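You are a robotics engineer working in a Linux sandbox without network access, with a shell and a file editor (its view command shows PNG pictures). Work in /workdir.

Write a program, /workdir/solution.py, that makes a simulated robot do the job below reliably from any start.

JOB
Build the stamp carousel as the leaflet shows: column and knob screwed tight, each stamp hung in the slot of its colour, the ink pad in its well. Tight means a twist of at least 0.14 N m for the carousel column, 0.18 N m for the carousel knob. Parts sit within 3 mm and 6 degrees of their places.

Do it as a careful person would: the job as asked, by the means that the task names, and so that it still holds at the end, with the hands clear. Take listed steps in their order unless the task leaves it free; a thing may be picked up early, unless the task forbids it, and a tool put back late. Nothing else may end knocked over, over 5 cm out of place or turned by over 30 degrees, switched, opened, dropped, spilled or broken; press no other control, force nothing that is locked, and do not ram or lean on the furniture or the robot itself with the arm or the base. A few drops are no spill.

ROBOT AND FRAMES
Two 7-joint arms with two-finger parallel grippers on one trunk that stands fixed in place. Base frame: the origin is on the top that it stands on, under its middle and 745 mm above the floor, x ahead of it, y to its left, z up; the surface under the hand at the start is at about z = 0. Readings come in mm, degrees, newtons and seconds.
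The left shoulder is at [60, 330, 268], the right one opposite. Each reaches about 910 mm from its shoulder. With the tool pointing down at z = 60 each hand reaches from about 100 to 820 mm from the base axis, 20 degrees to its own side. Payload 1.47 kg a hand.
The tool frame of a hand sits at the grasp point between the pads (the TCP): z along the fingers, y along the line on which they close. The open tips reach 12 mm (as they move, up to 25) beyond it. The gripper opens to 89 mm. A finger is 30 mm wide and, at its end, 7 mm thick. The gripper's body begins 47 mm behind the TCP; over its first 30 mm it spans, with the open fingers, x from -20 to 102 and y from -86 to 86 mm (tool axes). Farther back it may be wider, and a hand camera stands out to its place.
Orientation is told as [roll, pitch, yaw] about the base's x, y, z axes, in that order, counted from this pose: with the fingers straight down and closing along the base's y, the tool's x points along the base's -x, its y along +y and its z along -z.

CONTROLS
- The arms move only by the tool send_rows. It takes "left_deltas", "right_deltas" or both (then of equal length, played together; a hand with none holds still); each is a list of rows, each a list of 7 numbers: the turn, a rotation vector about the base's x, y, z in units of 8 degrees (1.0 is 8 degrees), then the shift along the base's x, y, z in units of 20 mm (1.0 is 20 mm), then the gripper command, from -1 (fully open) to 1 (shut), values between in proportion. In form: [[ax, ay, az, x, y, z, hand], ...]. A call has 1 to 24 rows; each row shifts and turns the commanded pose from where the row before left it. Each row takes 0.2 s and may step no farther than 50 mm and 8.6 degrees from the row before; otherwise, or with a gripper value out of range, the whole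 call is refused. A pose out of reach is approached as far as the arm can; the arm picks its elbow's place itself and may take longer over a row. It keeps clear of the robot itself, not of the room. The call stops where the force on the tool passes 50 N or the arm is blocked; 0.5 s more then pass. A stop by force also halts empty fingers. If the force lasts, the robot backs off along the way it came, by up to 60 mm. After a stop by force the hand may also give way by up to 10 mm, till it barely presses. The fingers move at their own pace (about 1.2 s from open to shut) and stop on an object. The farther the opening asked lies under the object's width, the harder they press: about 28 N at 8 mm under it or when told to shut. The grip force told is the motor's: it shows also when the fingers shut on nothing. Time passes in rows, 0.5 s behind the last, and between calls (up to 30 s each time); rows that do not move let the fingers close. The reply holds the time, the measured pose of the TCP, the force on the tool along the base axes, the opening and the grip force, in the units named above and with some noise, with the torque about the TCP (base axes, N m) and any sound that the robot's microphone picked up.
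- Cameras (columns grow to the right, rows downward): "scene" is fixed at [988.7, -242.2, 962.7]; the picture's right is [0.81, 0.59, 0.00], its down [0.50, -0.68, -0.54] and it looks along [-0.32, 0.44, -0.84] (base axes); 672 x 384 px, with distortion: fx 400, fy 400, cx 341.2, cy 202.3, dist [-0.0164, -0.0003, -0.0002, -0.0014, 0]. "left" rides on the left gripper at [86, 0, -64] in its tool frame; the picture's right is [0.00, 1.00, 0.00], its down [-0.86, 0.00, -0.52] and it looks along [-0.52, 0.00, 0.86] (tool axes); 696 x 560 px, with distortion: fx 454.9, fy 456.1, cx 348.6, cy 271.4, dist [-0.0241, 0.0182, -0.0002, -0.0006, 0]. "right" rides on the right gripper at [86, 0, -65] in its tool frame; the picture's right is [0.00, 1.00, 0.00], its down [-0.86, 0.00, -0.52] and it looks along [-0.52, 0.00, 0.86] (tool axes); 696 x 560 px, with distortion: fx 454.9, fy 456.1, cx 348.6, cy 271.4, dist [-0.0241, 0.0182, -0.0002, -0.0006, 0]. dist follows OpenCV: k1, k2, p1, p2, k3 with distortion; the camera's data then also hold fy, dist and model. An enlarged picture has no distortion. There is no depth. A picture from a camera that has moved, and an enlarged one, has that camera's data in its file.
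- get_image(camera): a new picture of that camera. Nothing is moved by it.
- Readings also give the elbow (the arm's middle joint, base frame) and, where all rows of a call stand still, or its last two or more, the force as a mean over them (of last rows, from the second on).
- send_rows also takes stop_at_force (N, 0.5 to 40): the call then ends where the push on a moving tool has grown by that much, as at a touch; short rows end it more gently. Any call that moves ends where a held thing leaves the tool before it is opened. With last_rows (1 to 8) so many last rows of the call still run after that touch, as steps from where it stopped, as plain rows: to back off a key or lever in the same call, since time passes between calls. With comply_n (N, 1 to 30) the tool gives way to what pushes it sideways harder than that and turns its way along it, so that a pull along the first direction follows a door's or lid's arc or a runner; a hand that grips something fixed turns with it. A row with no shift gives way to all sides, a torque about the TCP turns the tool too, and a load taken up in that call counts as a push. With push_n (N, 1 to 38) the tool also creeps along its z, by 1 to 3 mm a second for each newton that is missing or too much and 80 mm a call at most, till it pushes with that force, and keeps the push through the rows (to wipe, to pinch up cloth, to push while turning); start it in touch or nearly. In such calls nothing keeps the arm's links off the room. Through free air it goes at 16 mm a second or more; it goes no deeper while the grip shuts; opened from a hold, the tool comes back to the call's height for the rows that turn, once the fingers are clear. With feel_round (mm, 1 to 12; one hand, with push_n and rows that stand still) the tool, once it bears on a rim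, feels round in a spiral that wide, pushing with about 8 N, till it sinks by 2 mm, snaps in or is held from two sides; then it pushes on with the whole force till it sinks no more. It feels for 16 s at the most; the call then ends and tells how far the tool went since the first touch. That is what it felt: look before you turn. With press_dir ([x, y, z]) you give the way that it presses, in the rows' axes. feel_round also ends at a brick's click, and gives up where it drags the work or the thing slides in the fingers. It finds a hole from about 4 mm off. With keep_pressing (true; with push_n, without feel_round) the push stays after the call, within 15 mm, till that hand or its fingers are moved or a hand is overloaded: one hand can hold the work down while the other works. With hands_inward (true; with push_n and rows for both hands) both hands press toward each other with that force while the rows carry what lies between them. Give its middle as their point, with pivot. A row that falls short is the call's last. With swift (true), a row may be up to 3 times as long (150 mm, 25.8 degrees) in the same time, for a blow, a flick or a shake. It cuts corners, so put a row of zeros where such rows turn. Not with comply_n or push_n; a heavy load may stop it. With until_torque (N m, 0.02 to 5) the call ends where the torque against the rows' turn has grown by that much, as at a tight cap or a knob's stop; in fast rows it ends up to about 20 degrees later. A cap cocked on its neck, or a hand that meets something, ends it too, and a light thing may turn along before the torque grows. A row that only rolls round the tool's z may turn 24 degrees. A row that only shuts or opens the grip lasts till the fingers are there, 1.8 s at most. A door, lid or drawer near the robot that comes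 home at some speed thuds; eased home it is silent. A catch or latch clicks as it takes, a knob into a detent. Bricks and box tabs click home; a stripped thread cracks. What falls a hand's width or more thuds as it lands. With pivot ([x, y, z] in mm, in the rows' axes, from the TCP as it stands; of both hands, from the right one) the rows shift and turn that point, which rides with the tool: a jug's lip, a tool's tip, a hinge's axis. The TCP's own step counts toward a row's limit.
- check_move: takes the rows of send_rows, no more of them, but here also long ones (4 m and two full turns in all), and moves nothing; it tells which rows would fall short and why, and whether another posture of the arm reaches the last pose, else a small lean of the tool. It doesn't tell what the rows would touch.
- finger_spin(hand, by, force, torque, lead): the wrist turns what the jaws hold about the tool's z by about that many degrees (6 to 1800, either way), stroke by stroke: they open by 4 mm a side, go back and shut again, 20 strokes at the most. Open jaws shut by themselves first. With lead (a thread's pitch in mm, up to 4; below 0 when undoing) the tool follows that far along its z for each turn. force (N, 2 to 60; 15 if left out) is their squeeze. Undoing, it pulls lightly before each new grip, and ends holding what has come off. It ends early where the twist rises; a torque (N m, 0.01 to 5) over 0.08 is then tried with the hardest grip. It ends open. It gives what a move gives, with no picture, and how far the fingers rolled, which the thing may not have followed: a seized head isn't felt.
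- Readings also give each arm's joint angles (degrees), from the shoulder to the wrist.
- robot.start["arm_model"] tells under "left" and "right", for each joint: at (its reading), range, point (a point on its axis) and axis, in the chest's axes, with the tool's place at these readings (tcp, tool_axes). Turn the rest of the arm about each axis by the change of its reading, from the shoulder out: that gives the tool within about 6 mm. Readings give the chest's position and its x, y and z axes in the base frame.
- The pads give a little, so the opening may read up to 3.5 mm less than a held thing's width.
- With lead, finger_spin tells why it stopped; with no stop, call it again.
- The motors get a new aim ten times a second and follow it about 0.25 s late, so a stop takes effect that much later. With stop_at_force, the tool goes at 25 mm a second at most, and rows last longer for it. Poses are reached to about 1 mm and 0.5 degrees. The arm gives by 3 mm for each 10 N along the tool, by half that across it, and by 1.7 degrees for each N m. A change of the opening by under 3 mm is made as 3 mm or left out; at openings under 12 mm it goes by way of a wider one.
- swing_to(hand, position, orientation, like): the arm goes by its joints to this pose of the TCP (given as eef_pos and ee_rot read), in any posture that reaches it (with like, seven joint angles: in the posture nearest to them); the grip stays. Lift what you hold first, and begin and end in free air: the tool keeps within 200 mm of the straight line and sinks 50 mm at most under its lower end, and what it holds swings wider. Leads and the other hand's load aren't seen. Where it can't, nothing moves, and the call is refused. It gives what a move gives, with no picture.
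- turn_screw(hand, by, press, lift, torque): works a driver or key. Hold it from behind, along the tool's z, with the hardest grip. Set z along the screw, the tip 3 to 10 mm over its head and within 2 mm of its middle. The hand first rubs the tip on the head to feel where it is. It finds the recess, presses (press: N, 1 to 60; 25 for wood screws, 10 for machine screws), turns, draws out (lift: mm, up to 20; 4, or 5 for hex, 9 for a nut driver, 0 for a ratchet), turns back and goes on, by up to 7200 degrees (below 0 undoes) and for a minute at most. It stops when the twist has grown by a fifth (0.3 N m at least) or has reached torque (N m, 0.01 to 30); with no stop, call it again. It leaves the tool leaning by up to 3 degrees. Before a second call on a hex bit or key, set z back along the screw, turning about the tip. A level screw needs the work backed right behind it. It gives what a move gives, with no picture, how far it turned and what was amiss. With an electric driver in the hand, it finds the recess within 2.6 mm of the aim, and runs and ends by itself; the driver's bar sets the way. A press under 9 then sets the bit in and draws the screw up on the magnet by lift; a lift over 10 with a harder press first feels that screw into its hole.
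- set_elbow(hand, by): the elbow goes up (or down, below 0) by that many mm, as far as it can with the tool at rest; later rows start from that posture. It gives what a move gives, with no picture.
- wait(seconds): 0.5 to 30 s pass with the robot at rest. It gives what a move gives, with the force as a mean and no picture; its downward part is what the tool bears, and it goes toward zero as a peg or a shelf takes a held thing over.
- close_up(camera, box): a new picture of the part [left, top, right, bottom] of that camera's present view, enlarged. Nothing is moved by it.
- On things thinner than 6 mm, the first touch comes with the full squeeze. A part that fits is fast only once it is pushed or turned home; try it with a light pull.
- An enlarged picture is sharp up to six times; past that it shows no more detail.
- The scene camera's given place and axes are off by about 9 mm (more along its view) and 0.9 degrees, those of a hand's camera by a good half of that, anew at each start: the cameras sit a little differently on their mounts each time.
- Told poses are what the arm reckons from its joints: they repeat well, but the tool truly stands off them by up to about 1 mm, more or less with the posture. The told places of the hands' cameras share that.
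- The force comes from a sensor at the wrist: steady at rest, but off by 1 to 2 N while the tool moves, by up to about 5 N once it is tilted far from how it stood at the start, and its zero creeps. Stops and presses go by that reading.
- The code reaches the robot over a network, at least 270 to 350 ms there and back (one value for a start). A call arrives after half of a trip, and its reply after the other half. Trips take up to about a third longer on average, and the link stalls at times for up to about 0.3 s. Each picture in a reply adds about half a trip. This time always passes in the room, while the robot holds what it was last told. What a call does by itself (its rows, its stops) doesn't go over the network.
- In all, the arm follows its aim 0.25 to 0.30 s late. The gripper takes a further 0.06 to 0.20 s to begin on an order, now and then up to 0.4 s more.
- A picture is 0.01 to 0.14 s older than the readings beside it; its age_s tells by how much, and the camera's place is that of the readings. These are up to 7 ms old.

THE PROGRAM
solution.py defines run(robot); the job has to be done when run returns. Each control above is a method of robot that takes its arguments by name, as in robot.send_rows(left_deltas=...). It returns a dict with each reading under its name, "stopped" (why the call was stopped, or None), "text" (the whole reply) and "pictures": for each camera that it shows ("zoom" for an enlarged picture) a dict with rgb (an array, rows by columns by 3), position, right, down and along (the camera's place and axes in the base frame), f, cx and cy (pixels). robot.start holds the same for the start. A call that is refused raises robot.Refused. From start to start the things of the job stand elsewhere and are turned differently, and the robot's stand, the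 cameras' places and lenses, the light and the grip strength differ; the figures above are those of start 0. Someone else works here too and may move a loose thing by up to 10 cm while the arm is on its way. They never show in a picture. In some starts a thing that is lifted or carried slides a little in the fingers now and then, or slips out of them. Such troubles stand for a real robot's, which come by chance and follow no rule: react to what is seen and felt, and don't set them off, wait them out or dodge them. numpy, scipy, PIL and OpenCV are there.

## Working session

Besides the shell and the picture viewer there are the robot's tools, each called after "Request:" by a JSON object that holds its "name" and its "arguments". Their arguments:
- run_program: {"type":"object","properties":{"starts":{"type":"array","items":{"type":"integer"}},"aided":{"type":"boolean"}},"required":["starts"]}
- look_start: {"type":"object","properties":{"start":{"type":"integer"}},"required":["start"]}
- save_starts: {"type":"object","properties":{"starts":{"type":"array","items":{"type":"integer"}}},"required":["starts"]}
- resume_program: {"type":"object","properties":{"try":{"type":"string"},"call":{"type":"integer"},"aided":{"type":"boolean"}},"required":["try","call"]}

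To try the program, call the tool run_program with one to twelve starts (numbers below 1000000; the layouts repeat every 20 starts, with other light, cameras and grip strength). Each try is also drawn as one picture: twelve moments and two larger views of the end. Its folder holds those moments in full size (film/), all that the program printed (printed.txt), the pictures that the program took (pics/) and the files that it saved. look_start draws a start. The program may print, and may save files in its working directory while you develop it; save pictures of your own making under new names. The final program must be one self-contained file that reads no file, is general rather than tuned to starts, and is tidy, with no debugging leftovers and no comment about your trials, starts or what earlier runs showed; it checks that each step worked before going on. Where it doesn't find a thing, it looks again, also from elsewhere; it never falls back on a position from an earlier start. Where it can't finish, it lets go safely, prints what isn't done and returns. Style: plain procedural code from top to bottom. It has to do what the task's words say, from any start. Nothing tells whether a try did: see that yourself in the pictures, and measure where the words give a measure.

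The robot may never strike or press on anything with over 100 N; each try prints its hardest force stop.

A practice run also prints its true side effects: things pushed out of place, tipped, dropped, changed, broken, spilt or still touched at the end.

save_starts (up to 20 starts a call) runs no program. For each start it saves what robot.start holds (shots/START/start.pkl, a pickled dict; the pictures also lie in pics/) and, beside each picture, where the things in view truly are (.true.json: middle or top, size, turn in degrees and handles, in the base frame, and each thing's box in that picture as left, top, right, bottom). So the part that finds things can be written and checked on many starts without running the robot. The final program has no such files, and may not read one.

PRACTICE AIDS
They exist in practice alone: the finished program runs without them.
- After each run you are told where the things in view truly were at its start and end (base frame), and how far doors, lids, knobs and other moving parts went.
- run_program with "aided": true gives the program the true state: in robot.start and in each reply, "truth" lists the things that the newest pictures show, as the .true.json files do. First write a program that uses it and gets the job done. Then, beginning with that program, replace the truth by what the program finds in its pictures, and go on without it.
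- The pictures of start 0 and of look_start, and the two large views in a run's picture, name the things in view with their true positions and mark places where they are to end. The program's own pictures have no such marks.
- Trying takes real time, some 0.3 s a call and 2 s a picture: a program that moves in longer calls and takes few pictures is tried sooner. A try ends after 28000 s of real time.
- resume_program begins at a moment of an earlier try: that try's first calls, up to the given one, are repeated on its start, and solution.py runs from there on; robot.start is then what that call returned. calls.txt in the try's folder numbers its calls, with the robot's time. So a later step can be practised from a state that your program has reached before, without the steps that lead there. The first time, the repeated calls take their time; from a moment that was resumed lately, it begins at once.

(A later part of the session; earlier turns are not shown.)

```bash
cd /workdir; cat dev/p5.py
```

```text
# ---------------------------------------------------------------- looking round

LOOKOUTS = [("left", (540, 340, 330), -90), ("left", (550, 500, 320), 90), ("left", (540, 700, 320), -90),
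            ("left", (560, 0, 300), -90), ("right", (540, -260, 300), 90), ("left", (540, 160, 330), 90),
            ("left", (600, 540, 300), 180), ("right", (620, -120, 300), 180), ("left", (620, 260, 300), 180)]


def look_from(hand, pos, yaw):
    if not state["held"]:
        state["jaws"][hand] = FULL_OPENING
    travel(hand, np.array(pos, float), tool_rot(yaw))
    return look(hand)


def viewpoint(hand, point, roll, height, side=0.0):
    """A position and yaw from which the hand's camera, at this roll of the wrist, sees a point."""
    yaw = bearing(point - SHOULDER[hand]) - 180.0 + roll
    pos = point + tool_rot(yaw) @ [0.4 * (height + 64.0) - 86.0, side, -height]
    return drawn_in(hand, pos, 0.0, 630.0 - 0.6 * max(pos[2] - 220.0, 0.0)), yaw


def hand_for(point):
    return min(SHOULDER, key=lambda hand: np.linalg.norm(point - SHOULDER[hand]) - 100.0 * (hand == "left"))


def locate(name):
    """Looks for a thing whose place is not sure: round where it last was, then all over the table."""
    if name in things and name not in state["doubtful"]:
        return things[name]
    state["doubtful"].add(name)
    lookouts, views = LOOKOUTS, []
    if name in things:
        last = middle_of(things[name])
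        near = [(hand_for(last), *viewpoint(hand_for(last), last, roll, 280.0)) for roll in (70.0, -70.0)]
        lookouts = near + sorted(LOOKOUTS, key=lambda lookout: np.linalg.norm(lookout[1] - last))
    for lookout in lookouts:
        views.append(look_from(*lookout))
        review(views[-1])
        if name not in state["doubtful"] or not find([name], views[-3:], least=0.5):
            return things[name]
    if find([name], views, least=0.33):
        raise Trouble(f"the {name} is nowhere to be seen")
    return things[name]


def calibrate(hand, name, stations):
    """Learns how the hand's camera sits on its mount, from views all round a thing."""
    for _ in range(3):
        thing = locate(name)
        views = [look_from(hand, *viewpoint(hand, middle_of(thing), *station)) for station in stations]
        for start in (thing, moved(thing, turned=UP * 180.0, about=middle_of(thing)))[:1 + (name == "base")]:
            fitted, match = fit_flat(start, views, (20, 12, 8, 4, 2, 1), 20.0, calibrate=hand)
            note("calibrated", hand, fitted, match, state["mount"][hand], against_truth(fitted))  #DBG
            if match > 0.77:
                accept(fitted)
                return views
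            state["mount"][hand] = np.zeros(6)
        state["doubtful"].add(name)
    raise Trouble(f"the {hand} camera's views of the {name} do not agree")


def survey():
    """Calibrates both cameras, finds the parts and maps the table."""
    for hand in SHOULDER:
        shift(hand, UP * max(320.0 - tool_pose(hand)[0][2], 0.0))
    views = [look_from(*LOOKOUTS[0])]
    find(["base"], views)
    views += calibrate("left", "base", [(140, 270, 60), (47, 190, 60), (-46, 270, -60), (-139, 190, -60)])
    views += [look_from(*lookout) for lookout in LOOKOUTS[1:4]]
    find_leaflet(views)
    find(["wheel"], views[-1:])
    views += calibrate("right", "wheel", [(-110, 230), (0, 170), (110, 230)])
    views.append(look_from(*LOOKOUTS[4]))
    missing = find([name for name in ("pad", *STAMPS, *STACK) if name not in things], views[5:] + views[1:5:2])
    for lookout in LOOKOUTS[5:]:
        if missing:
            views.append(look_from(*lookout))
            missing = find(missing, views[-1:], least=0.5)
    state["ground"][:] = 0.0
    for view in views:
        map_ground(view)


# ---------------------------------------------------------------- gripping

# Where a part can be held: (from height, to height, width, how far the fingertips go past the middle).
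HOLDS = {"column": [(55, 95, 11.6, 13), (20, 48, 21.6, 8)], "ring": [(0, 8, 30, 3)], "wheel": [(6, 28, 24, 8)],
         "sleeve": [(0, 16, 20, 5)], "dish": [(0, 14, 58, 4)], "knob": [(20, 31, 27.4, 8.5), (0, 20, 13.2, 7)],
         "stamp": [(38, 59, 22, 7.5), (3, 13, 27.8, 5)], "pad": [(0, 20, 77, -2), (0, 20, 51, -2)]}
HOVER, LIFT, SPARE = 90.0, 75.0, 14.0  # spare: how much wider than a part the fingers are opened


def overlap(thing, hold, pos, rot):
    """How much of the line along which the pads would touch the thing lies on them."""
    low, high, width, _ = hold
    line = (thing["pos"] + np.arange(low + 0.5, high)[:, None] * thing["rot"][:, 2] - pos) @ rot
    return int(((np.abs(line[:, 0]) < 13.0) & (line[:, 2] < tip_length(width) - 2.0)).sum())


def surroundings(thing):
    """The obstacles round a thing, what the fingertips must stay above, and the table's roughness."""
    under = [name for name in things if name == "base" and lowest(thing) > BASE_TOP - 5.0]
    maps = obstacles(without=[thing["name"], *under])
    own_tops = tops_of([] if thing["kind"] == "pad" else [thing])
    return maps, np.maximum(np.maximum(maps[..., 0] - 0.8, own_tops), lowest(thing)), roughness()


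def grasp_pose(thing, hold, closing, lean):
    """The tool's pose that closes on a thing along about this direction, leaning about it."""
    (low, high, width, depth), axis = hold, thing["rot"][:, 2]
    if abs(axis[2]) > 0.85:
        down, across = -axis * np.sign(axis[2]), unit(closing - (closing @ axis) * axis)
    else:
        down, across, depth = -UP, unit(np.cross(axis, UP)), max(depth, 8.0 if width < 40.0 else 3.0)
    if thing["kind"] == "pad":
        across = thing["rot"][:, int(width > 60.0)]
        down = unit(down - (down @ across) * across)
    across = across * np.sign(across @ closing)
    along = turn(across * lean) @ down
    return (on_axis(thing, (low + high) / 2) + along * (depth - tip_length(width)),
            np.column_stack([np.cross(across, along), across, along]))


def as_held(thing, hand, hold, pos, rot):
    """The thing in the tool's frame; of a plain tube, the end that faces the hand counts as its top."""
    if thing["kind"] in ("ring", "sleeve") and thing["rot"][:, 2] @ rot[:, 2] > 0.0:
        thing = moved(thing, turned=thing["rot"][:, 0] * 180.0, about=middle_of(thing))
    return dict(relative(thing, pos, rot), hand=hand, hold=hold, tries=0)


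def make_grasp(thing, hand, hold, closing, lean, around):
    """A grasp, shifted and raised until the fingertips are clear, with its cost."""
    (pos, rot), (maps, floor, rough), width = grasp_pose(thing, hold, closing, lean), around, hold[2]
    along, opening = rot[:, 2], min(width + SPARE, FULL_OPENING)
    fingers = np.vstack([pos + along * (tip_length(width) - tip_length(gap)) + hand_points(round(gap))[0] @ rot.T
                         for gap in (width + 10.0, opening)])
    slides = (0.0, 7.0, -7.0) + (12.0, -12.0) * bool(60.0 < tilt_of(thing) < 120.0)
    offsets = [slide * unit(flat(rot[:, 0])) for slide in slides]
    offset = min((aside + UP * max((floor[cells(fingers + aside)] + 1.0 - fingers[:, 2]).max(), 0.0) for aside in offsets),
                 key=lambda by: np.linalg.norm(by) + 10.0 * (overlap(thing, hold, pos + by, rot) < 4))
    pos, fingers = pos + offset, fingers + offset
    low_tips = fingers[fingers[:, 2] < lowest(thing) + 12.0]
    contact = overlap(thing, hold, pos, rot)
    across, _, ahead = corners_of(relative(thing, pos, rot)).T
    pokes_palm = ((ahead < -42.0) & (np.abs(across) < 62.0)).any()
    cost = IMPOSSIBLE if contact < 4 or pokes_palm else pose_cost(
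        hand, [pos, pos - along * HOVER / 3, pos - along * HOVER, pos + UP * LIFT], rot, opening, maps)
    cost += (0.3 * max(7 - contact, 0) + 2.0 * HOLDS[thing["kind"]].index(hold) + 0.04 * abs(lean)
             + 4.0 * abs(rot[2, 1]) + 60.0 * rough[cells(low_tips)].max(initial=0.0)
             + 3.0 * sum(np.linalg.norm(turn_vector(rot @ failed.T)) % 180.0 < 35.0
                         for failed in state["failed"].get(thing["name"], [])))
    return {"hand": hand, "hold": hold, "lean": lean, "pos": pos, "rot": rot, "cost": cost,
            "held": as_held(thing, hand, hold, pos, rot)}


def grasps(thing, hands, holds, leans):
    """The possible grasps of a thing, the easiest first."""
    around, found = surroundings(thing), []
    for hold in holds:
        if thing["kind"] == "pad":
            closings = [sign * thing["rot"][:, int(hold[2] > 60.0)] for sign in (1, -1)]
        elif abs(thing["rot"][2, 2]) > 0.85:
            closings = [heading(angle) for angle in range(0, 360, 15)]
        else:
            closings = [sign * np.cross(thing["rot"][:, 2], UP) for sign in (1, -1)]
        found += [make_grasp(thing, hand, hold, closing, lean, around) for hand in hands
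                  for closing in closings for lean in leans
                  if abs(unit(closing)[2]) < 0.6 and np.linalg.norm(flat(thing["pos"] - SHOULDER[hand])) < 860.0]
    return sorted((grasp for grasp in found if grasp["cost"] < IMPOSSIBLE), key=lambda grasp: grasp["cost"])


def size_of(thing):
    return np.linalg.norm(corners_of(thing) - middle_of(thing), axis=1).max()


def approach(grasp):
    """Hovers before a grasp and looks; returns it corrected, or None if the thing is not as thought."""
    hand, name = grasp["hand"], grasp["held"]["name"]
    before = things[name]
    state["jaws"][hand] = min(grasp["hold"][2] + SPARE, FULL_OPENING)
    travel(hand, grasp["pos"] - grasp["rot"][:, 2] * HOVER, grasp["rot"])
    wide = look(hand)
    review(wide)
    thing = things[name]
    if np.linalg.norm(middle_of(thing) - middle_of(before)) > 15.0:
        return None
    close = [look(hand, middle_of(thing), size_of(thing) + 10.0)]
    thing, score = polish(thing, close, (3, 1.5, 0.7), enough=0.65)
    if score < SURE_SCORES.get(thing["kind"], 0.7):
        rival = best_pose(name, [wide], all_rests(name))[0] or thing
        thing, score = max((thing, score), polish(rival, close, (3, 1.5, 0.7), enough=0.65), key=by_score)
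    note("seen", thing, score, "was", before, against_truth(thing))  #DBG
    if score < 0.42:
        state["doubtful"].add(name)
        if find([name], [wide], least=0.5) or np.linalg.norm(things[name]["pos"] - before["pos"]) < 10.0:
            distrust(before)
        return None
    accept(thing)
    if angle_between(thing["rot"][:, 2], before["rot"][:, 2]) > 20.0:
        return None
    better = make_grasp(thing, hand, grasp["hold"], grasp["rot"][:, 1], grasp["lean"], surroundings(thing))
    return better if better["cost"] < grasp["cost"] + 4.0 else None


def close_in(hand, pos, rot, way=45.0):
    """Moves along the fingers into a pose, feeling the last of the way; returns how far it fell short."""
    move(hand, pos - rot[:, 2] * way, rot)
    short = feel_along(hand, rot[:, 2] * way, force=5.0, step=4.0)
    if short:
        shift(hand, -rot[:, 2] * 2.0)
    return short


def grip(grasp):
    """Takes the thing with this grasp, and checks that it is between the fingers."""
    hand, hold, name = grasp["hand"], grasp["hold"], grasp["held"]["name"]
    deeper = 3.0 * min(len(state["failed"].get(name, [])), 2)  # a part that was missed may lie lower than it looks
    short = close_in(hand, grasp["pos"] + grasp["rot"][:, 2] * deeper, grasp["rot"])
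    reached = overlap(things[name], hold, *tool_pose(hand)) >= 3
    if not reached or not -4.5 < set_jaws(hand, 0.0) - hold[2] < 2.5:
        note("missed", short, reached, reading(hand, "opening"))  #DBG
        state["failed"].setdefault(name, []).append(grasp["rot"])
        set_jaws(hand, hold[2] + SPARE)
        shift(hand, -grasp["rot"][:, 2] * (HOVER - short))
        raise Trouble(f"the fingers did not get hold of the {name}")
    note("gripped", name, short, reading(hand, "opening"), reading(hand, "grip_force"))  #DBG
    state["held"] = as_held(things[name], hand, hold, *tool_pose(hand))
    del things[name]


def held_thing():
    """The held part where it now is; it must still be between the fingers."""
    held = state["held"]
    if reading(held["hand"], "opening") < held["hold"][2] - 5.0:
        raise Trouble(f"the {held['name']} slipped out of the fingers")
    return in_room(held, *tool_pose(held["hand"]))


def measure_held(view, blockers=()):
    """Measures how the part now sits in the fingers, as it may have slid or swung there."""
    thing, (pos, rot) = held_thing(), view["tool"]
    pinched, length = on_axis(thing, np.mean(thing["hold"][:2])), 2.0 * size_of(thing)
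    changes = [(slide, swung) for slide in (0, 4, 8, 13, 18, 24) for swung in (0, 7, -7, 14, -14, 24, -24)
               if slide < length / 3.0] + [(0, 180)] * (thing["kind"] == "knob")
    best = (thing, 0.0)
    for slide, swung in sorted(changes, key=lambda change: change[0] + min(abs(change[1]), 20) / 2.0):
        start = moved(moved(thing, -UP * slide), turned=rot[:, 1] * swung, about=pinched)
        fitted, match = fit(start, [view], (3, 1.5, 0.6), (3, 1, 2), (1, 5, 3), rot, blockers)
        best = max(best, (fitted, match - 0.002 * np.linalg.norm(middle_of(fitted) - middle_of(thing))), key=by_score)
        if best[1] > 0.85:
            break
    note("held", relative(best[0], pos, rot), best[1], "was", state["held"], against_truth(best[0]))  #DBG
    if best[1] < 0.4:
        raise Trouble(f"the {thing['name']} is not seen in the fingers")
    state["held"] = relative(best[0], pos, rot)


def let_go(spare=SPARE):
    thing = held_thing()
    set_jaws(thing["hand"], thing["hold"][2] + spare)
    state["held"] = None
    state["failed"].pop(thing["name"], None)
    things[thing["name"]] = new_thing(thing["name"], thing["pos"], thing["rot"])
    shift(thing["hand"], UP * 20.0, 7.0)
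    shift(thing["hand"], UP * (LIFT - 20.0))


# ---------------------------------------------------------------- setting things down

def levelled(up, yaw):
    """The tool's orientation at this yaw in which a direction of its own frame points up."""
    return turn(UP * yaw) @ turn(swing(TOOL_DOWN @ up, UP)) @ TOOL_DOWN


def free_spots(hand, radius, maps, origin):
    """Clear and even spots on the table that the left hand reaches well, as (cost, point)."""
    taken = (maps[..., 0] > 0.0).astype(np.float32)
    reach = {side: np.linalg.norm(GRID - SHOULDER[side][:2], axis=-1) for side in SHOULDER}
    cost = (300.0 * cv2.dilate(roughness(), disc(radius + 8.0)) + 300.0 * cv2.blur(roughness(), (int(radius) + 1,) * 2)
            + 0.015 * np.maximum(np.abs(reach["left"] - 520.0) - 50.0, 0.0) + 4.0 * cv2.blur(taken, (70, 70))
            + 0.003 * np.linalg.norm(GRID - origin[:2], axis=-1)
            + IMPOSSIBLE * (cv2.dilate(taken, disc(radius + 4.0)) + (reach["left"] > 670.0) + (reach[hand] > 690.0)))
    for point in state["bad spots"]:
        cost += 10.0 * (np.linalg.norm(GRID - point[:2], axis=-1) < 40.0)
    spots = []
    while len(spots) < 8 and cost.min() < IMPOSSIBLE:
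        point = GRID.reshape(-1, 2)[cost.argmin()]
        spots.append((float(cost.min()), np.array([*point, 0.0])))
        cost[np.linalg.norm(GRID - point, axis=-1) < 35.0] = IMPOSSIBLE
    return spots


def resting_pose(held, rot, spot):
    """Where the tool stands when the held part touches the table at a spot, and the part there."""
    thing = in_room(held, np.zeros(3), rot)
    pos = spot - flat(middle_of(thing)) - UP * lowest(thing)
    return pos, moved(thing, pos)


def resting_way(held):
    """How the held part is best set down: which direction of the tool's frame points up, and the cost.

    It may rest upright, on its side or head down; a flat one may also be left aslant, to settle by itself.
    """
    axis = held["rot"][:, 2]
    side, slant = unit(np.cross([0.0, 1.0, 0.0], axis)), angle_between(axis, -UP) - 40.0
    ways = [(0.0, axis), (60.0, -axis)]
    if held["kind"] not in ("ring", "wheel") and held["hold"] != HOLDS["pad"][1]:
        ways.append((12.0, -side * np.sign(side[2])))
    if held["kind"] in ("ring", "dish", "pad") and 10.0 < slant < 42.0:
        ways.append((0.12 * slant, turn(unit(swing(axis, -UP)) * slant) @ axis))
    best = (None, IMPOSSIBLE)
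    for cost, up in ways:
        rot, lean = levelled(up, 0.0), angle_between(up, -UP)
        tips = (resting_pose(held, rot, np.zeros(3))[0] + hand_points(round(held["hold"][2]))[0] @ rot.T)[:, 2].min()
        if lean < 63.0 and tips > -8.0:
            cost += 0.04 * lean + 0.4 * max(lean - 50.0, 0.0) + 0.4 * max(1.0 - tips, 0.0)
            best = min(best, (up, cost), key=by_score)
    return best


def raising_cost(thing, maps):
    """How hard it will be to grip a lying part so that the left hand can stand it up."""
    hold, across = HOLDS[thing["kind"]][0], np.cross(thing["rot"][:, 2], UP)
    poses = [grasp_pose(thing, hold, sign * across, sign * -45.0) for sign in (1, -1)]
    return min(pose_cost("left", [pos + UP * 8.0, pos - rot[:, 2] * HOVER], rot, hold[2] + SPARE, maps)
               for pos, rot in poses)


def plan_rest(held, origin, maps):
    """The best spot, not far from the origin, and turn of the tool for setting the held part down."""
    (up, way_cost), hand = resting_way(held), held["hand"]
    opening, best = min(held["hold"][2] + SPARE, FULL_OPENING), {"cost": IMPOSSIBLE}
    if way_cost >= IMPOSSIBLE:
        return best
    radius = np.linalg.norm(corners_of(resting_pose(held, levelled(up, 0.0), np.zeros(3))[1])[:, :2], axis=1).max()
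    for spot_cost, spot in free_spots(hand, radius, maps, origin):
        for yaw in range(0, 360, 20):
            rot = levelled(up, yaw)
            pos, thing = resting_pose(held, rot, spot)
            cost = way_cost + spot_cost + pose_cost(hand, [pos, pos + UP * (BOARD_TOP + LIFT)], rot, opening, maps)
            if cost < best["cost"] and 45.0 < tilt_of(thing) < 135.0:
                cost += raising_cost(thing, maps)
            if cost < best["cost"]:
                best = {"cost": cost, "rot": rot, "spot": spot, "thing": thing}
    return best


def set_down():
    """Sets the held part down gently on a free spot."""
    hand = state["held"]["hand"]
    for _ in range(4):
        plan = plan_rest(state["held"], held_thing()["pos"], obstacles())
        if plan["cost"] >= IMPOSSIBLE:
            break
        note("rest", plan["thing"], plan["cost"], yaw_and_lean(plan["rot"]))  #DBG
        travel(hand, resting_pose(state["held"], plan["rot"], plan["spot"])[0] + UP * (BOARD_TOP + LIFT), plan["rot"])
        planned = held_thing()
        measure_held(look(hand, middle_of(planned), size_of(planned) + 12.0))
        rot = turn(swing(held_thing()["rot"][:, 2], plan["thing"]["rot"][:, 2])) @ plan["rot"]
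        if np.linalg.norm(turn_vector(rot @ plan["rot"].T)) > 8.0:
            continue
        move(hand, resting_pose(state["held"], rot, plan["spot"])[0] + UP * 34.0, rot)
        touched = feel_along(hand, -UP * 60.0, enough=BOARD_TOP + 28.0)
        note("touch", touched, held_thing(), reading(hand, "wrist_force"))  #DBG
        if touched and lowest(held_thing()) < BOARD_TOP + 9.0:
            state["tried"].discard(planned["name"])
            if 8.0 < tilt_of(held_thing()) < 60.0:
                state["doubtful"].add(planned["name"])
            return let_go()
        state["bad spots"].append(plan["spot"])
        shift(hand, UP * LIFT)
    raise Trouble(f"there is no place to set the {state['held']['name']} down")


def plan_relay(thing):
    """The grasp, of either hand, that best brings a part nearer or nearer to upright."""
    options = grasps(thing, SHOULDER, HOLDS[thing["kind"]], (0, -15, 15, -25, 25, -35, 35, -45, 45, -55, 55))
    options = [(grasp, grasp["cost"] + resting_way(grasp["held"])[1]) for grasp in options]
    maps, tried, best = obstacles(without=[thing["name"]]), set(), (None, IMPOSSIBLE)
    for grasp, least_cost in sorted(options, key=by_score):
        key = (grasp["hand"], grasp["hold"], *np.round(grasp["held"]["rot"][:, 2], 1))
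        if key not in tried and len(tried) < 12 and least_cost < best[1] - 3.0:
            tried.add(key)
            best = min(best, (grasp, grasp["cost"] + plan_rest(grasp["held"], thing["pos"], maps)["cost"]), key=by_score)
    return best[0]
```

```bash
cd /workdir; cat dev/p4.py; cat dev/t44.py; cat dev/t50.py; cat dev/off.py
```

```text
# ---------------------------------------------------------------- room to move

IMPOSSIBLE = 100.0
MARGINS = (2, 5, 9, 15, 30)
CROWDING = np.array([IMPOSSIBLE, 3.0, 1.5, 0.6, 0.2])  # the cost of coming within each margin
MOST_STOOP = {"left": 57.0, "right": 66.0}  # the left upper arm has to pass over the leaflet
PARKED = {"left": np.array([500.0, 480.0, 300.0]), "right": np.array([380.0, -480.0, 300.0])}


def cells(points):
    index = np.clip(np.round((points[:, :2] - GRID[0, 0]) / 2.0), 0, np.array(GRID.shape[:2]) - 1)
    return tuple(index.astype(int).T)


def disc(radius):
    return cv2.getStructuringElement(cv2.MORPH_ELLIPSE, (2 * int(np.ceil(radius / 2.0)) + 1,) * 2)


def tops_of(some_things):
    """How high these things stand over each cell of the grid."""
    tops = np.full(GRID.shape[:2], -50.0, np.float32)
    for thing in some_things:
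        for corners in pieces(thing["kind"]):
            corners = thing["pos"] + corners @ thing["rot"].T
            outline = ((corners[:, :2] - GRID[0, 0])[:, ::-1] * 8).astype(np.int32)
            heights, layer = np.ceil(corners[:, 2]), np.full_like(tops, -50.0)
            for below, level in zip(np.unique(heights), np.unique(heights)[1:]):
                cv2.fillConvexPoly(layer, cv2.convexHull(outline[heights >= below]), float(level), shift=4)
            tops = np.maximum(tops, layer)
    return tops


def obstacles(without=()):
    """The heights of all that stands on the table, grown by each of the margins."""
    seen, bare = np.moveaxis(state["ground"], -1, 0)[:2]
    clutter = cv2.morphologyEx(((seen > 0.9) & (bare < 0.3)).astype(np.uint8), cv2.MORPH_OPEN, disc(4))
    clutter = cv2.morphologyEx(clutter, cv2.MORPH_CLOSE, disc(8))
    clutter &= tops_of(thing for name, thing in things.items() if name == "base") < 0.0
    tops = np.where(clutter, CLUTTER_TOP + 25.0 * cv2.erode(clutter, disc(40)), -50.0).astype(np.float32)
    tops = np.maximum(tops, tops_of(thing for name, thing in things.items() if name not in without))
    return np.dstack([cv2.dilate(tops, disc(margin)) + margin for margin in MARGINS])


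def roughness():
    """How uneven the table looks at each cell: board edges and pegs stand out."""
    wood, slope = np.moveaxis(state["ground"], -1, 0)[2:]
    return cv2.blur(np.where(wood > 0.9, slope / (wood + 1e-6), 0.035).astype(np.float32), (3, 3))


@functools.cache
def hand_points(opening):
    """Points on the fingers, and points just outside the rest of the hand, in the tool frame."""
    parts = [[], []]
    for index, (middle, half) in enumerate(zip(*hand_boxes(opening))):
        body = index not in (0, 1, 4, 5)
        steps = [np.linspace(-1, 1, 2 + int(2 * size / (11.0 if body else 5.5))) for size in half]
        lattice = np.stack(np.meshgrid(*steps), -1).reshape(-1, 3)
        parts[body].append(middle + lattice[np.abs(lattice).max(1) == 1.0] * (half + 3.0 * body))
    return [np.vstack(part) for part in parts]


def crowding(maps, pos, rot, opening, load=None):
    """How close the hand at this pose, and what it holds, comes to anything."""
    fingers, body = (pos + points @ rot.T for points in hand_points(round(opening)))
    points = np.vstack([fingers, body] + ([corners_of(in_room(load, pos, rot))] if load else []))
    return CROWDING @ (maps[cells(points)] > points[:, 2:]).any(0) + IMPOSSIBLE * (body[:, 2].min() < BOARD_TOP + 4.0)


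def strain(hand, pos, rot, maps):
    """How awkward a pose is for the arm."""
    arm = posture(hand, pos, rot)
    if not arm or not 18.0 < arm["bend"] < 135.0 or arm["stoop"] > MOST_STOOP[hand]:
        return IMPOSSIBLE
    forearm = np.linspace(arm["wrist"], arm["elbow"], 8)[:5]
    return (IMPOSSIBLE * (maps[cells(forearm)][:, -1] > forearm[:, 2] - 55.0).any()
            + (arm["roll"] / 140.0) ** 4 + 0.5 * max(abs(arm["roll"]) - 160.0, 0.0)
            + 0.25 * max(arm["stoop"] - 47.0, 0.0) + 0.1 * max(35.0 - arm["bend"], 0.0))


def pose_cost(hand, positions, rot, opening, maps, load=None):
    """The strain and crowding at the worst of these positions of the tool."""
    cost = max(strain(hand, pos, rot, maps) for pos in positions)
    return cost if cost >= IMPOSSIBLE else cost + max(crowding(maps, pos, rot, opening, load) for pos in positions)


def yaw_sweep(hand, pos, rot):
    """The turn about the plumb line that takes the tool to a pose within the wrist's range."""
    roll = posture(hand, pos, rot)["roll"] - ROLL_SIGN[hand] * reading(hand, "joint angles")[6]
    return roll + wrap(yaw_and_lean(rot)[0] - yaw_and_lean(tool_pose(hand)[1])[0] - roll)


def route(hand, pos, rot, via):
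    """The poses on the way to a pose; the tool turns between the two via points."""
    start, start_rot = tool_pose(hand)
    (yaw, lean), end_lean, sweep = yaw_and_lean(start_rot), yaw_and_lean(rot)[1], yaw_sweep(hand, pos, rot)
    turning = abs(sweep) + np.linalg.norm(end_lean - lean)
    corners = np.column_stack([[start, *via, pos], [0.0, 0.0, 1.0, 1.0]])
    poses = []
    for a, b in zip(corners, corners[1:]):
        count = int(np.ceil(max(np.linalg.norm((b - a)[:3]) / 38.0, (b - a)[3] * turning / 8.0)))
        for *point, share in [*np.linspace(a, b, count + 1)[1:], b][:2 * count]:
            poses.append((np.array(point), tool_rot(yaw + share * sweep, lean + share * (end_lean - lean))))
    return poses or [(pos, rot)]


def drawn_in(hand, point, height, radius):
    """The point, raised to at least this height and brought within this radius of the shoulder."""
    out = flat(point - SHOULDER[hand])
    return flat(point) - unit(out) * max(np.linalg.norm(out) - radius, 0.0) + UP * max(point[2], height)


def travel(hand, pos, rot):
    """Takes the hand to a pose by the clearest way, with the other hand out of the way."""
    other = "right" if hand == "left" else "left"
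    if other in state["at work"]:
        state["at work"].discard(other)
        park(other)
    if not posture(hand, pos, rot):
        raise Trouble(f"the {hand} arm cannot reach there")
    raise_elbow(hand)
    maps, load = obstacles(), state["held"] if state["held"] and state["held"]["hand"] == hand else None
    maps[..., -1] = np.maximum(maps[..., -1], 90.0)
    opening = max(reading(hand, "opening"), state["jaws"][hand])
    ways = {}
    for height in (0.0, 160.0, 210.0, 260.0, 310.0):
        for radius in (900.0, 620.0, 540.0):
            via = [drawn_in(hand, point, height, radius) for point in (tool_pose(hand)[0], pos)]
            key = tuple(np.round(np.concatenate(via)))
            if key not in ways:
                poses = route(hand, pos, rot, via)
                ways[key] = poses, sum(0.02 + crowding(maps, *pose, opening, load)
                                       + 5.0 * (strain(hand, *pose, maps) >= IMPOSSIBLE) for pose in poses)
    poses, cost = min(ways.values(), key=by_score)
    if cost > 4: note("  way", cost, len(poses))  #DBG
    if cost > IMPOSSIBLE + 3.0 * crowding(maps, *tool_pose(hand), opening, load):
        raise Trouble(f"the {hand} arm has no clear way")
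    state["at work"].add(hand)
    follow(hand, poses)


def park(hand):
    travel(hand, PARKED[hand], tool_rot(bearing(PARKED[hand] - SHOULDER[hand]) - 180.0))
    state["at work"].discard(hand)
from off import *
L,V,T=load_run('/workdir/runs/033_start400', only=[354,363,474]); ims=[]
for v in V:
    if v['n'] in (363,474):
        at('033_start400',v['n'],L); p=place_of('red stamp')
        ims.append(draw(v,[p],crop=(on_axis(p,40),45,480)))
L,V,T=load_run('/workdir/runs/033_start413', only=[433])
at('033_start413',433,L); v=V[-1]; th=things['red stamp']; ims.append(draw(v,[th],crop=(middle_of(th),120,480)))
sheet(ims,'/workdir/v/a.png',3)
around=surroundings(th); maps,floor,rough=around
print(F(th),F(things['base']))
for hold in HOLDS['stamp']:
  for sign in (1,-1):
    o=[]
    for lean in (0,-15,15,-25,25,-35,35,-45,45,-55,55):
        closing=sign*np.cross(th['rot'][:,2],UP)
        g=make_grasp(th,'left',hold,closing,lean,around); p0,r0=grasp_pose(th,hold,closing,lean)
        ps=[g['pos'],g['pos']-g['rot'][:,2]*30,g['pos']-g['rot'][:,2]*HOVER,g['pos']+UP*LIFT]
        o.append('%d: %.0f ov%d s%.0f c%d'%(lean,g['cost'],overlap(th,hold,g['pos'],g['rot']),max(strain('left',p,g['rot'],maps) for p in ps),max(int(crowding(maps,p,g['rot'],hold[2]+SPARE)) for p in ps)))
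    print(hold,sign,' | '.join(o))
from off import *
import re,glob
for d in sys.argv[1:]:
    run=d.split('/')[-1]
    Q=[(int(m.group(1)),m.group(2)+' stamp',float(m.group(3))) for m in (re.match(r'(\d+) \S+ in place\? <(\w+) stamp .*?> (\d\.\d\d) ',l) for l in open(d+'/out.txt')) if m]
    L,V,T=load_run(d,only=[q[0] for q in Q]); V={v['n']:v for v in V}; out=[]
    for n,name,was in Q:
        at(run,n,L); got=[]; lib.note=lambda *a: got.append(a) if a[0]=='in place?' else None
        ok=seen_in_place(name,V[n]); a=got[0]
        if not ok: out.append('%d %s m%.2f(was %.2f) miss%.1f t%.1f'%(n,name[:3],a[2],was,a[4],tilt_of(a[1])))
    print(run,len(Q),' | '.join(out),flush=True)
"""Offline helpers: replay pictures of a run into views."""
import sys, pickle, glob, os, json, numpy as np, cv2
sys.path.insert(0, '/workdir/dev')
import lib
from lib import *
from PIL import Image
class FakeRobot:
    start = {'time': 0}
    class Refused(Exception): pass
begin(FakeRobot)
def load_run(d, only=None):
    L = pickle.load(open(d + '/log.pkl', 'rb'))
    state.update(gain={}, mount={'left': np.zeros(6), 'right': np.zeros(6)}, truth={}, log=[])
    views = []; T = {}
    files = [f for f in sorted(glob.glob(d + '/pics/*.png'), key=lambda f: int(os.path.basename(f).split('_')[0])) if not os.path.basename(f).startswith('000')]
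    for i, (name, k, rd, tr, pics) in enumerate(L['log']):
        if tr: 
            for t in tr: T.setdefault(t['name'], t)
        if name in ('get_image', 'close_up'):
            for c, p in pics.items():
                f = files.pop(0); assert f.endswith(c + '.png'), (f, c)
                if only is not None and (i + 1) not in only and k['camera'] in state['gain']: continue
                state['readings'] = rd
                v = make_view(k['camera'], dict(p, rgb=np.array(Image.open(f).convert('RGB'))))
                v['n'] = i + 1; v['zoom'] = c == 'zoom'; v['truth'] = {t['name']: t for t in tr or []}
                views.append(v)
    return L, views, T
KIND = {'carousel base': 'base', 'column': 'column', 'ring': 'ring', 'wheel': 'wheel', 'sleeve': 'sleeve', 'dish': 'dish', 'knob': 'knob', 'office': 'stamp', 'pad tin': 'pad'}
def short(name):
    k = next(v for a, v in KIND.items() if a in name)
    return name.split()[0] + ' stamp' if k == 'stamp' else k
def true_thing(t):
    k = next(v for a, v in KIND.items() if a in t['name'])
    R = turn(UP * t['yaw'])
    if t['tilt'] > 150: R = turn([180, 0, 0])
    return new_thing(short(t['name']), np.array(t['centre']) - R[:, 2] * t['size'][2] / 2, R)
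def draw(view, ths, crop=None, scale=1.0, blockers=()):
    im = np.clip(view['rgb'] / GRADES, 0, 255).astype(np.uint8)
    im = (255 * (im / 255.) ** 0.8).astype(np.uint8)
    o = np.zeros(2)
    if crop is not None:
        c = project(view, crop[0]); r = crop[1] / pixel_size(view, crop[0]); scale = crop[2] / (2 * r); o = c - r
        M = np.array([[scale, 0, -o[0] * scale], [0, scale, -o[1] * scale]]); im = cv2.warpAffine(im, M, (crop[2], crop[2]), flags=cv2.INTER_CUBIC)
    elif scale != 1:
        M = np.array([[scale, 0, 0], [0, scale, 0.]]); im = cv2.warpAffine(im, M, (int(im.shape[1] * scale), int(im.shape[0] * scale)), flags=cv2.INTER_CUBIC)
    for th in ths:
        p, d = visible_edges(th, view, 1.5, blockers); p = th['pos'] + p @ th['rot'].T
        for q in (project(view, p) - o) * scale:
            if 0 <= q[0] < im.shape[1] - 1 and 0 <= q[1] < im.shape[0] - 1: im[int(round(q[1])), int(round(q[0]))] = (0, 255, 255)
    return im
def sheet(ims, f, cols=4):
    h = max(i.shape[0] for i in ims); w = max(i.shape[1] for i in ims); rows = (len(ims) + cols - 1) // cols
    S = np.zeros((rows * h, cols * w, 3), np.uint8)
    for k, i in enumerate(ims): S[k // cols * h:k // cols * h + i.shape[0], k % cols * w:k % cols * w + i.shape[1]] = i
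    Image.fromarray(S).save(f)
F = lib._fmt

LAY = pickle.load(open('/workdir/dev/layouts.pkl', 'rb'))
NAMES = ['base', 'wheel', 'pad'] + [c + ' stamp' for c in COLOURS] + ['knob', 'ring', 'sleeve', 'dish', 'column']
def err(th, t):
    c = th['pos'] + th['rot'][:, 2] * t['size'][2] / 2 if th['kind'] != 'stamp' else on_axis(th, 30)
    if th['kind'] == 'base': c = on_axis(th, 16)
    return c - t['centre'], tilt_of(th) - t['tilt']
MOUNT = pickle.load(open('/workdir/dev/mount008.pkl', 'rb'))
def wide(s):
    f = '/tmp/w%d.pkl' % s
    if not os.path.exists(f):
        L, V, T = load_run('/workdir/runs/008_start%d' % s); V = [v for v in V if not v['zoom']]
        for v in V: v['rgb'] = v['rgb'].astype(np.float16)
        pickle.dump(V, open(f, 'wb'))
    V = pickle.load(open(f, 'rb'))
    for v in V: v['rgb'] = v['rgb'].astype(np.float32)
    state['mount'] = MOUNT[s]; things.clear()
    return V
def u8(x): return (255 * (np.clip(x, 0, 255) / 255.) ** 0.8).astype(np.uint8)
def at(run, n, L=None):
    """Restores the state of a run after call n."""
    L = L or pickle.load(open('/workdir/runs/%s/log.pkl' % run, 'rb'))
    a, b = pickle.loads(L['snaps'][n]); state.update(a); things.clear(); things.update(b)
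    state['ground'] = L['ground']; state['readings'] = L['log'][n - 1][2]
    return L
def hsv_of(v): return cv2.cvtColor(cv2.GaussianBlur(v['rgb'].astype(np.float32) / GRADES, (0, 0), 0.8), cv2.COLOR_RGB2HSV)
```

```bash
cd /workdir; cat dev/p2.py
```

```text
# ---------------------------------------------------------------- pictures

CAMERA_ON_TOOL = np.array([86.0, 0.0, -64.0])
WOOD = np.array([150.0, 120.0, 80.0])  # pictures are balanced so that the table shows this colour
GRADES = 32.0  # to spare memory they are kept as whole numbers, with this many steps to a grey level


def make_view(hand, picture):
    """A picture without distortion, with what is needed to project into it."""
    lens = np.array([[picture["f"], 0.0, picture["cx"]],
                     [0.0, picture.get("fy", picture["f"]), picture["cy"]], [0.0, 0.0, 1.0]])
    rgb = picture["rgb"].astype(np.float32)
    if picture.get("dist") is not None:
        maps = cv2.initUndistortRectifyMap(lens, np.array(picture["dist"], float), None, lens,
                                           rgb.shape[1::-1], cv2.CV_32FC1)
        rgb = cv2.remap(rgb, *maps, cv2.INTER_LINEAR, borderMode=cv2.BORDER_REPLICATE)
        state["lens"] = lens, rgb.shape[1::-1]
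    if hand not in state["gain"]:
        state["gain"][hand] = white_balance(rgb)
    return {"hand": hand, "rgb": (rgb * state["gain"][hand] * GRADES + 0.5).astype(np.uint16), "lens": lens,
            "place": np.array(picture["position"], float),
            "axes": np.array([picture["right"], picture["down"], picture["along"]], float),
            "tool": tool_pose(hand), "opening": reading(hand, "opening")}


def white_balance(rgb):
    """The gains that give the wood, which fills most of the picture, its usual colour."""
    pixels = cv2.blur(rgb[:rgb.shape[0] * 3 // 5], (5, 5))[::4, ::4].reshape(-1, 3) + 1.0
    pixels = pixels[pixels.sum(1) > np.percentile(pixels.sum(1), 55)]
    return (WOOD / np.median(pixels, axis=0)).astype(np.float32)


def camera_of(view):
    """The camera's place and axes, corrected for how it sits on its mount."""
    mount = state["mount"][view["hand"]]
    return view["place"] + mount[:3] @ view["axes"], turn(mount[3:]).T @ view["axes"]


def project(view, points):
    place, axes = camera_of(view)
    seen = (points - place) @ axes.T @ view["lens"].T
    return seen[..., :2] / np.maximum(seen[..., 2:], 1.0)


def sight_line(view, pixel):
    place, axes = camera_of(view)
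    return place, unit(np.linalg.solve(view["lens"], [*pixel, 1.0]) @ axes)


def point_at_height(view, pixel, height):
    place, direction = sight_line(view, pixel)
    return place + direction * (height - place[2]) / min(direction[2], -0.05)


def pixel_size(view, point):
    place, axes = camera_of(view)
    return max((point - place) @ axes[2], 20.0) / view["lens"][0, 0]


def in_picture(view, pixels, margin=3.0):
    return ((pixels >= margin) & (pixels < np.array(view["rgb"].shape[1::-1]) - 1 - margin)).all(-1)


def look(hand, point=None, half=None):
    """Takes a picture with the hand's camera, enlarged round a point if one is given."""
    if point is not None:
        pos, rot = tool_pose(hand)
        lens, size = state["lens"]
        now = {"hand": hand, "lens": lens, "place": pos + rot @ CAMERA_ON_TOOL,
               "axes": np.array([[0, 1, 0], [-0.8556, 0, -0.5176], [-0.5176, 0, 0.8556]]) @ rot.T}
        radius = np.clip(half / pixel_size(now, point), 47.0, None)
        if radius < 0.45 * size[1]:
            middle = np.clip(project(now, point), radius, np.array(size) - radius)
            box = [int(v) for v in (*(middle - radius), *(middle + radius))]
            return make_view(hand, order("close_up", camera=hand, box=box)["pictures"]["zoom"])
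    return make_view(hand, order("get_image", camera=hand)["pictures"][hand])


# ---------------------------------------------------------------- the parts' edges

def polygon_edges(corners, height, spacing, eye=None):
    """Points and directions along a level polygon; with an eye, only on its sides that face away."""
    points, directions = [np.zeros((0, 3))], [np.zeros((0, 3))]
    for a, b in zip(corners, np.roll(corners, -1, axis=0)):
        side = flat(b - a)
        if eye is None or np.cross(side, flat(eye[:2] - a))[2] > 0:
            count = max(2, int(np.linalg.norm(side) / spacing))
            points.append([*a, height] + np.linspace(0, 1, count + 2)[1:-1, None] * side)
            directions.append(np.tile(unit(side), (count, 1)))
    return np.vstack(points), np.vstack(directions)


def tube_edges(tubes, eye, spacing):
    """Points and directions along the rims and the side outlines of stacked tubes."""
    points, directions = [], []
    rims = {(z, r) for low, high, inner, outer in tubes for z in (low, high) for r in (inner, outer)}
    for height, radius in sorted(rims):
        if radius > 0:
            angles = np.linspace(0, 2 * np.pi, max(16, int(6.3 * radius / spacing)), endpoint=False)
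            x, y = np.cos(angles), np.sin(angles)
            points.append(np.array([radius * x, radius * y, np.full(len(x), height)]).T)
            directions.append(np.array([-y, x, 0 * x]).T)
    steep = np.hypot(*eye[:2]) / np.linalg.norm(eye)
    for low, high, _, radius in tubes:
        heights = np.linspace(low, high, max(2, int(steep * (high - low) / spacing)) + 2)[1:-1]
        spread = np.degrees(np.arccos(min(radius / (np.hypot(*eye[:2]) + 1e-6), 1.0)))
        for side in (-spread, spread):
            points.append(radius * heading(bearing(eye) + side) + heights[:, None] * UP)
            directions.append(np.tile(UP, (len(heights), 1)))
    return np.vstack(points), np.vstack(directions)


def wheel_patch(slot):
    corners = np.array([[19.8, -6.7], [44.4, -15.3], [44.4, 15.3], [19.8, 6.7]])
    return corners @ turn(UP * 45.0 * slot)[:2, :2].T


def hidden_by(thing, points, eye):
    """Which points a part hides from the eye."""
    start = (points - thing["pos"]) @ thing["rot"]
    ray = unit(eye - points) @ thing["rot"]
    hidden = np.zeros(len(points), bool)
    reach = np.r_[np.arange(0.5, 6.0, 0.7), np.arange(6.0, 60.0, 2.0), np.arange(60.0, 170.0, 4.0)]
    x, y, height = start.T[..., None] + ray.T[..., None] * reach
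    radius = np.sqrt(x * x + y * y)
    if thing["kind"] == "pad":
        return ((np.abs(x) < TIN_HALF[0]) & (np.abs(y) < TIN_HALF[1]) & (height > 1.0) & (height < PAD_TOP - 1.0)).any(1)
    plate = [(0, PLATE_TOP, 6.3, WHEEL_RADIUS)] if thing["kind"] == "wheel" else []
    for low, high, inner, outer in TUBES.get(thing["kind"], []) + plate:
        hidden |= ((height > low + 0.03) & (height < high - 0.03)
                   & (radius >= inner * 1.003) & (radius < outer - 0.03)).any(1)
    return hidden


def hidden_by_fingers(view, points):
    pos, rot = view["tool"]
    ends = (points - pos) @ rot
    rays = CAMERA_ON_TOOL - ends
    shares = np.clip((np.linspace(-16.5, 16.5, 8) - ends[:, :1]) / np.maximum(rays[:, :1], 1.0), 0.0, 1.0)
    samples = ends[:, None] + rays[:, None] * shares[..., None]
    return ((np.abs(samples[..., 0]) < 17.0) & (samples[..., 2] < tip_length(view["opening"]) + 1.5)
            & (np.abs(np.abs(samples[..., 1]) - view["opening"] / 2 - 20.0) < 20.0)).any(1)


def visible_edges(thing, view, spacing, blockers=()):
    """Points on the thing's edges that the view should show, and their directions, in its frame."""
    place = camera_of(view)[0]
    eye = (place - thing["pos"]) @ thing["rot"]
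    if thing["kind"] == "base":
        edges = [polygon_edges(rectangle(0, BASE_HALF), BASE_TOP, 4 * spacing, eye),
                 polygon_edges(rectangle(WELL, WELL_HALF), BASE_TOP, 4 * spacing)]
    elif thing["kind"] == "pad":
        edges = [polygon_edges(rectangle(0, LABEL_HALF), PAD_TOP, 2 * spacing),
                 polygon_edges(rectangle(0, PAD_HALF), PAD_TOP - 1.0, 2 * spacing, eye if eye[2] > PAD_TOP else None),
                 polygon_edges(rectangle(0, PAD_HALF), LID_RIM, 3 * spacing),
                 polygon_edges(rectangle(0, TIN_HALF), 1.0, 3 * spacing)]
        if 45.0 < tilt_of(thing) < 135.0:
            edges += [(np.linspace([*corner, 2.0], [*corner, PAD_TOP - 2.0], 6), np.tile(UP, (6, 1)))
                      for corner in rectangle(0, TIN_HALF)]
    elif thing["kind"] == "leaflet":
        corner, slope = np.array([0.0, LEAFLET_HALF, 0.0]), np.insert(LEAFLET_TOP, 1, 0.0)
        edges = [(np.linspace(start, start + side, 40), np.tile(unit(side), (40, 1)))
                 for start, side in ((-corner, 2 * corner), (-corner, slope), (corner, slope))]
    else:
        edges = [tube_edges(TUBES[thing["kind"]], eye, spacing)]
    if thing["kind"] == "wheel":
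        edges += [polygon_edges(wheel_patch(slot), PLATE_TOP, 3 * spacing) for slot in range(8)]
    own_points, directions = (np.vstack(part) for part in zip(*edges))
    points = thing["pos"] + own_points @ thing["rot"].T
    hidden = hidden_by_fingers(view, points) | ~in_picture(view, project(view, points))
    for blocker in (thing, *blockers):
        hidden |= hidden_by(blocker, points, place)
    return own_points[~hidden], directions[~hidden]


def edge_normals(view, points, directions):
    pixels = project(view, points)
    along = unit(project(view, points + 0.1 * directions) - pixels)
    return pixels, along[:, ::-1] * [-1.0, 1.0]


# ---------------------------------------------------------------- fitting a model to pictures

def nearest_edges(view, pixels, normals, reach):
    """How far along its normal each pixel has an edge (pixels), and how clear that is (0 to 1)."""
    step = 0.5 if reach <= 5 else 1.0 if reach <= 14 else 2.0
    if step not in view:
        view[step] = cv2.GaussianBlur(view["rgb"], (0, 0), 0.4 + step)
    offsets = step * np.arange(-int(reach / step) - 3, int(reach / step) + 4)
    profile = 0.0
    for side in (-3 * step, 0.0, 3 * step):
        grid = (pixels + side * normals[:, ::-1] * [1, -1])[:, None] + offsets[:, None] * normals[:, None]
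        profile = profile + cv2.remap(view[step], grid.astype(np.float32), None, cv2.INTER_LINEAR,
                                      borderMode=cv2.BORDER_REPLICATE) / (3.0 * GRADES)
    slope = np.linalg.norm(profile[:, 4:] - profile[:, :-4], axis=2)
    slope /= 0.5 + profile[:, 2:-2].mean(2) / 200.0
    offsets = offsets[2:-2]
    left, middle, right = slope[:, :-2], slope[:, 1:-1], slope[:, 2:]
    merit = np.sqrt(middle) * ((middle >= left) & (middle > right))
    best = np.argmax(merit * np.exp(-(offsets[1:-1] / reach) ** 2), axis=1)
    a, b, c, merit = (v[np.arange(len(best)), best] for v in (left, middle, right, merit))
    fine = np.clip(0.5 * (a - c) / np.minimum(a - 2 * b + c, -1e-6), -0.5, 0.5)
    return offsets[1:-1][best] + fine * step, np.clip((merit ** 2 - 4.0) / 12.0, 0.0, 1.0)


def edge_pulls(thing, view, edges, reach):
    """For each edge point: how the poses of thing and camera move it, its miss, weight and match."""
    size = pixel_size(view, thing["pos"])
    levers, directions = (part @ thing["rot"].T for part in edges)
    pixels, normals = edge_normals(view, thing["pos"] + levers, directions)
    span = max(reach / size, 1.5)
    miss, clear = nearest_edges(view, pixels, normals, span)
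    place, axes = camera_of(view)
    seen = (thing["pos"] + levers - place) @ axes.T
    pull = np.column_stack([normals, -(normals * seen[:, :2]).sum(1) / seen[:, 2]]) * view["lens"][0, 0] / seen[:, 2:]
    return (np.hstack([pull @ axes, np.radians(np.cross(levers, pull @ axes))]),
            -np.hstack([pull, np.radians(np.cross(seen, pull))]), miss,
            clear / (1.0 + (miss / (0.4 * span)) ** 2) / (1.0 + 0.3 * span) ** 2,
            (clear > 0.2) & (np.abs(miss) < max(1.0, 0.5 / size)))


def fit(thing, views, reaches, pos_spread, rot_spread, frame=np.eye(3), blockers=(), calibrate=None):
    """Moves the model onto the edges in the views; returns it with the share of edges that match.

    The edges are sought ever nearer (reaches, mm). The spreads tell how far the thing may lie
    from the given pose, along the axes of frame. With calibrate, that hand's camera is fitted too.
    """
    first = thing
    prior = np.r_[np.ones(3) * pos_spread, np.ones(3) * rot_spread, 6.0, 6.0, 12.0, 0.7, 0.7, 0.7] ** -2
    for reach in reaches:
        outlines = [(view, visible_edges(thing, view, 1.3, blockers)) for view in views]
        outlines = [(view, edges) for view, edges in outlines if len(edges[0]) >= 5]
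        if not outlines:
            return thing, 0.0
        for _ in range(4):
            by_thing, by_camera, misses, weights, matched = map(np.concatenate, zip(
                *(edge_pulls(thing, view, edges, reach) for view, edges in outlines)))
            rows = np.hstack([by_thing[:, :3] @ frame, by_thing[:, 3:] @ frame, by_camera * bool(calibrate)])
            away = np.concatenate([(thing["pos"] - first["pos"]) @ frame,
                                   turn_vector(thing["rot"] @ first["rot"].T) @ frame,
                                   state["mount"].get(calibrate, np.zeros(6))])
            change = np.linalg.solve(rows.T * weights @ rows + np.diag(prior), rows.T * weights @ misses - prior * away)
            thing = moved(thing, frame @ change[:3], frame @ change[3:6], about=thing["pos"])
            if calibrate:
                state["mount"][calibrate] = state["mount"][calibrate] + change[6:]
            if np.abs(change).max() < 0.05 * reach:
                break
    return thing, float(matched.mean())
```

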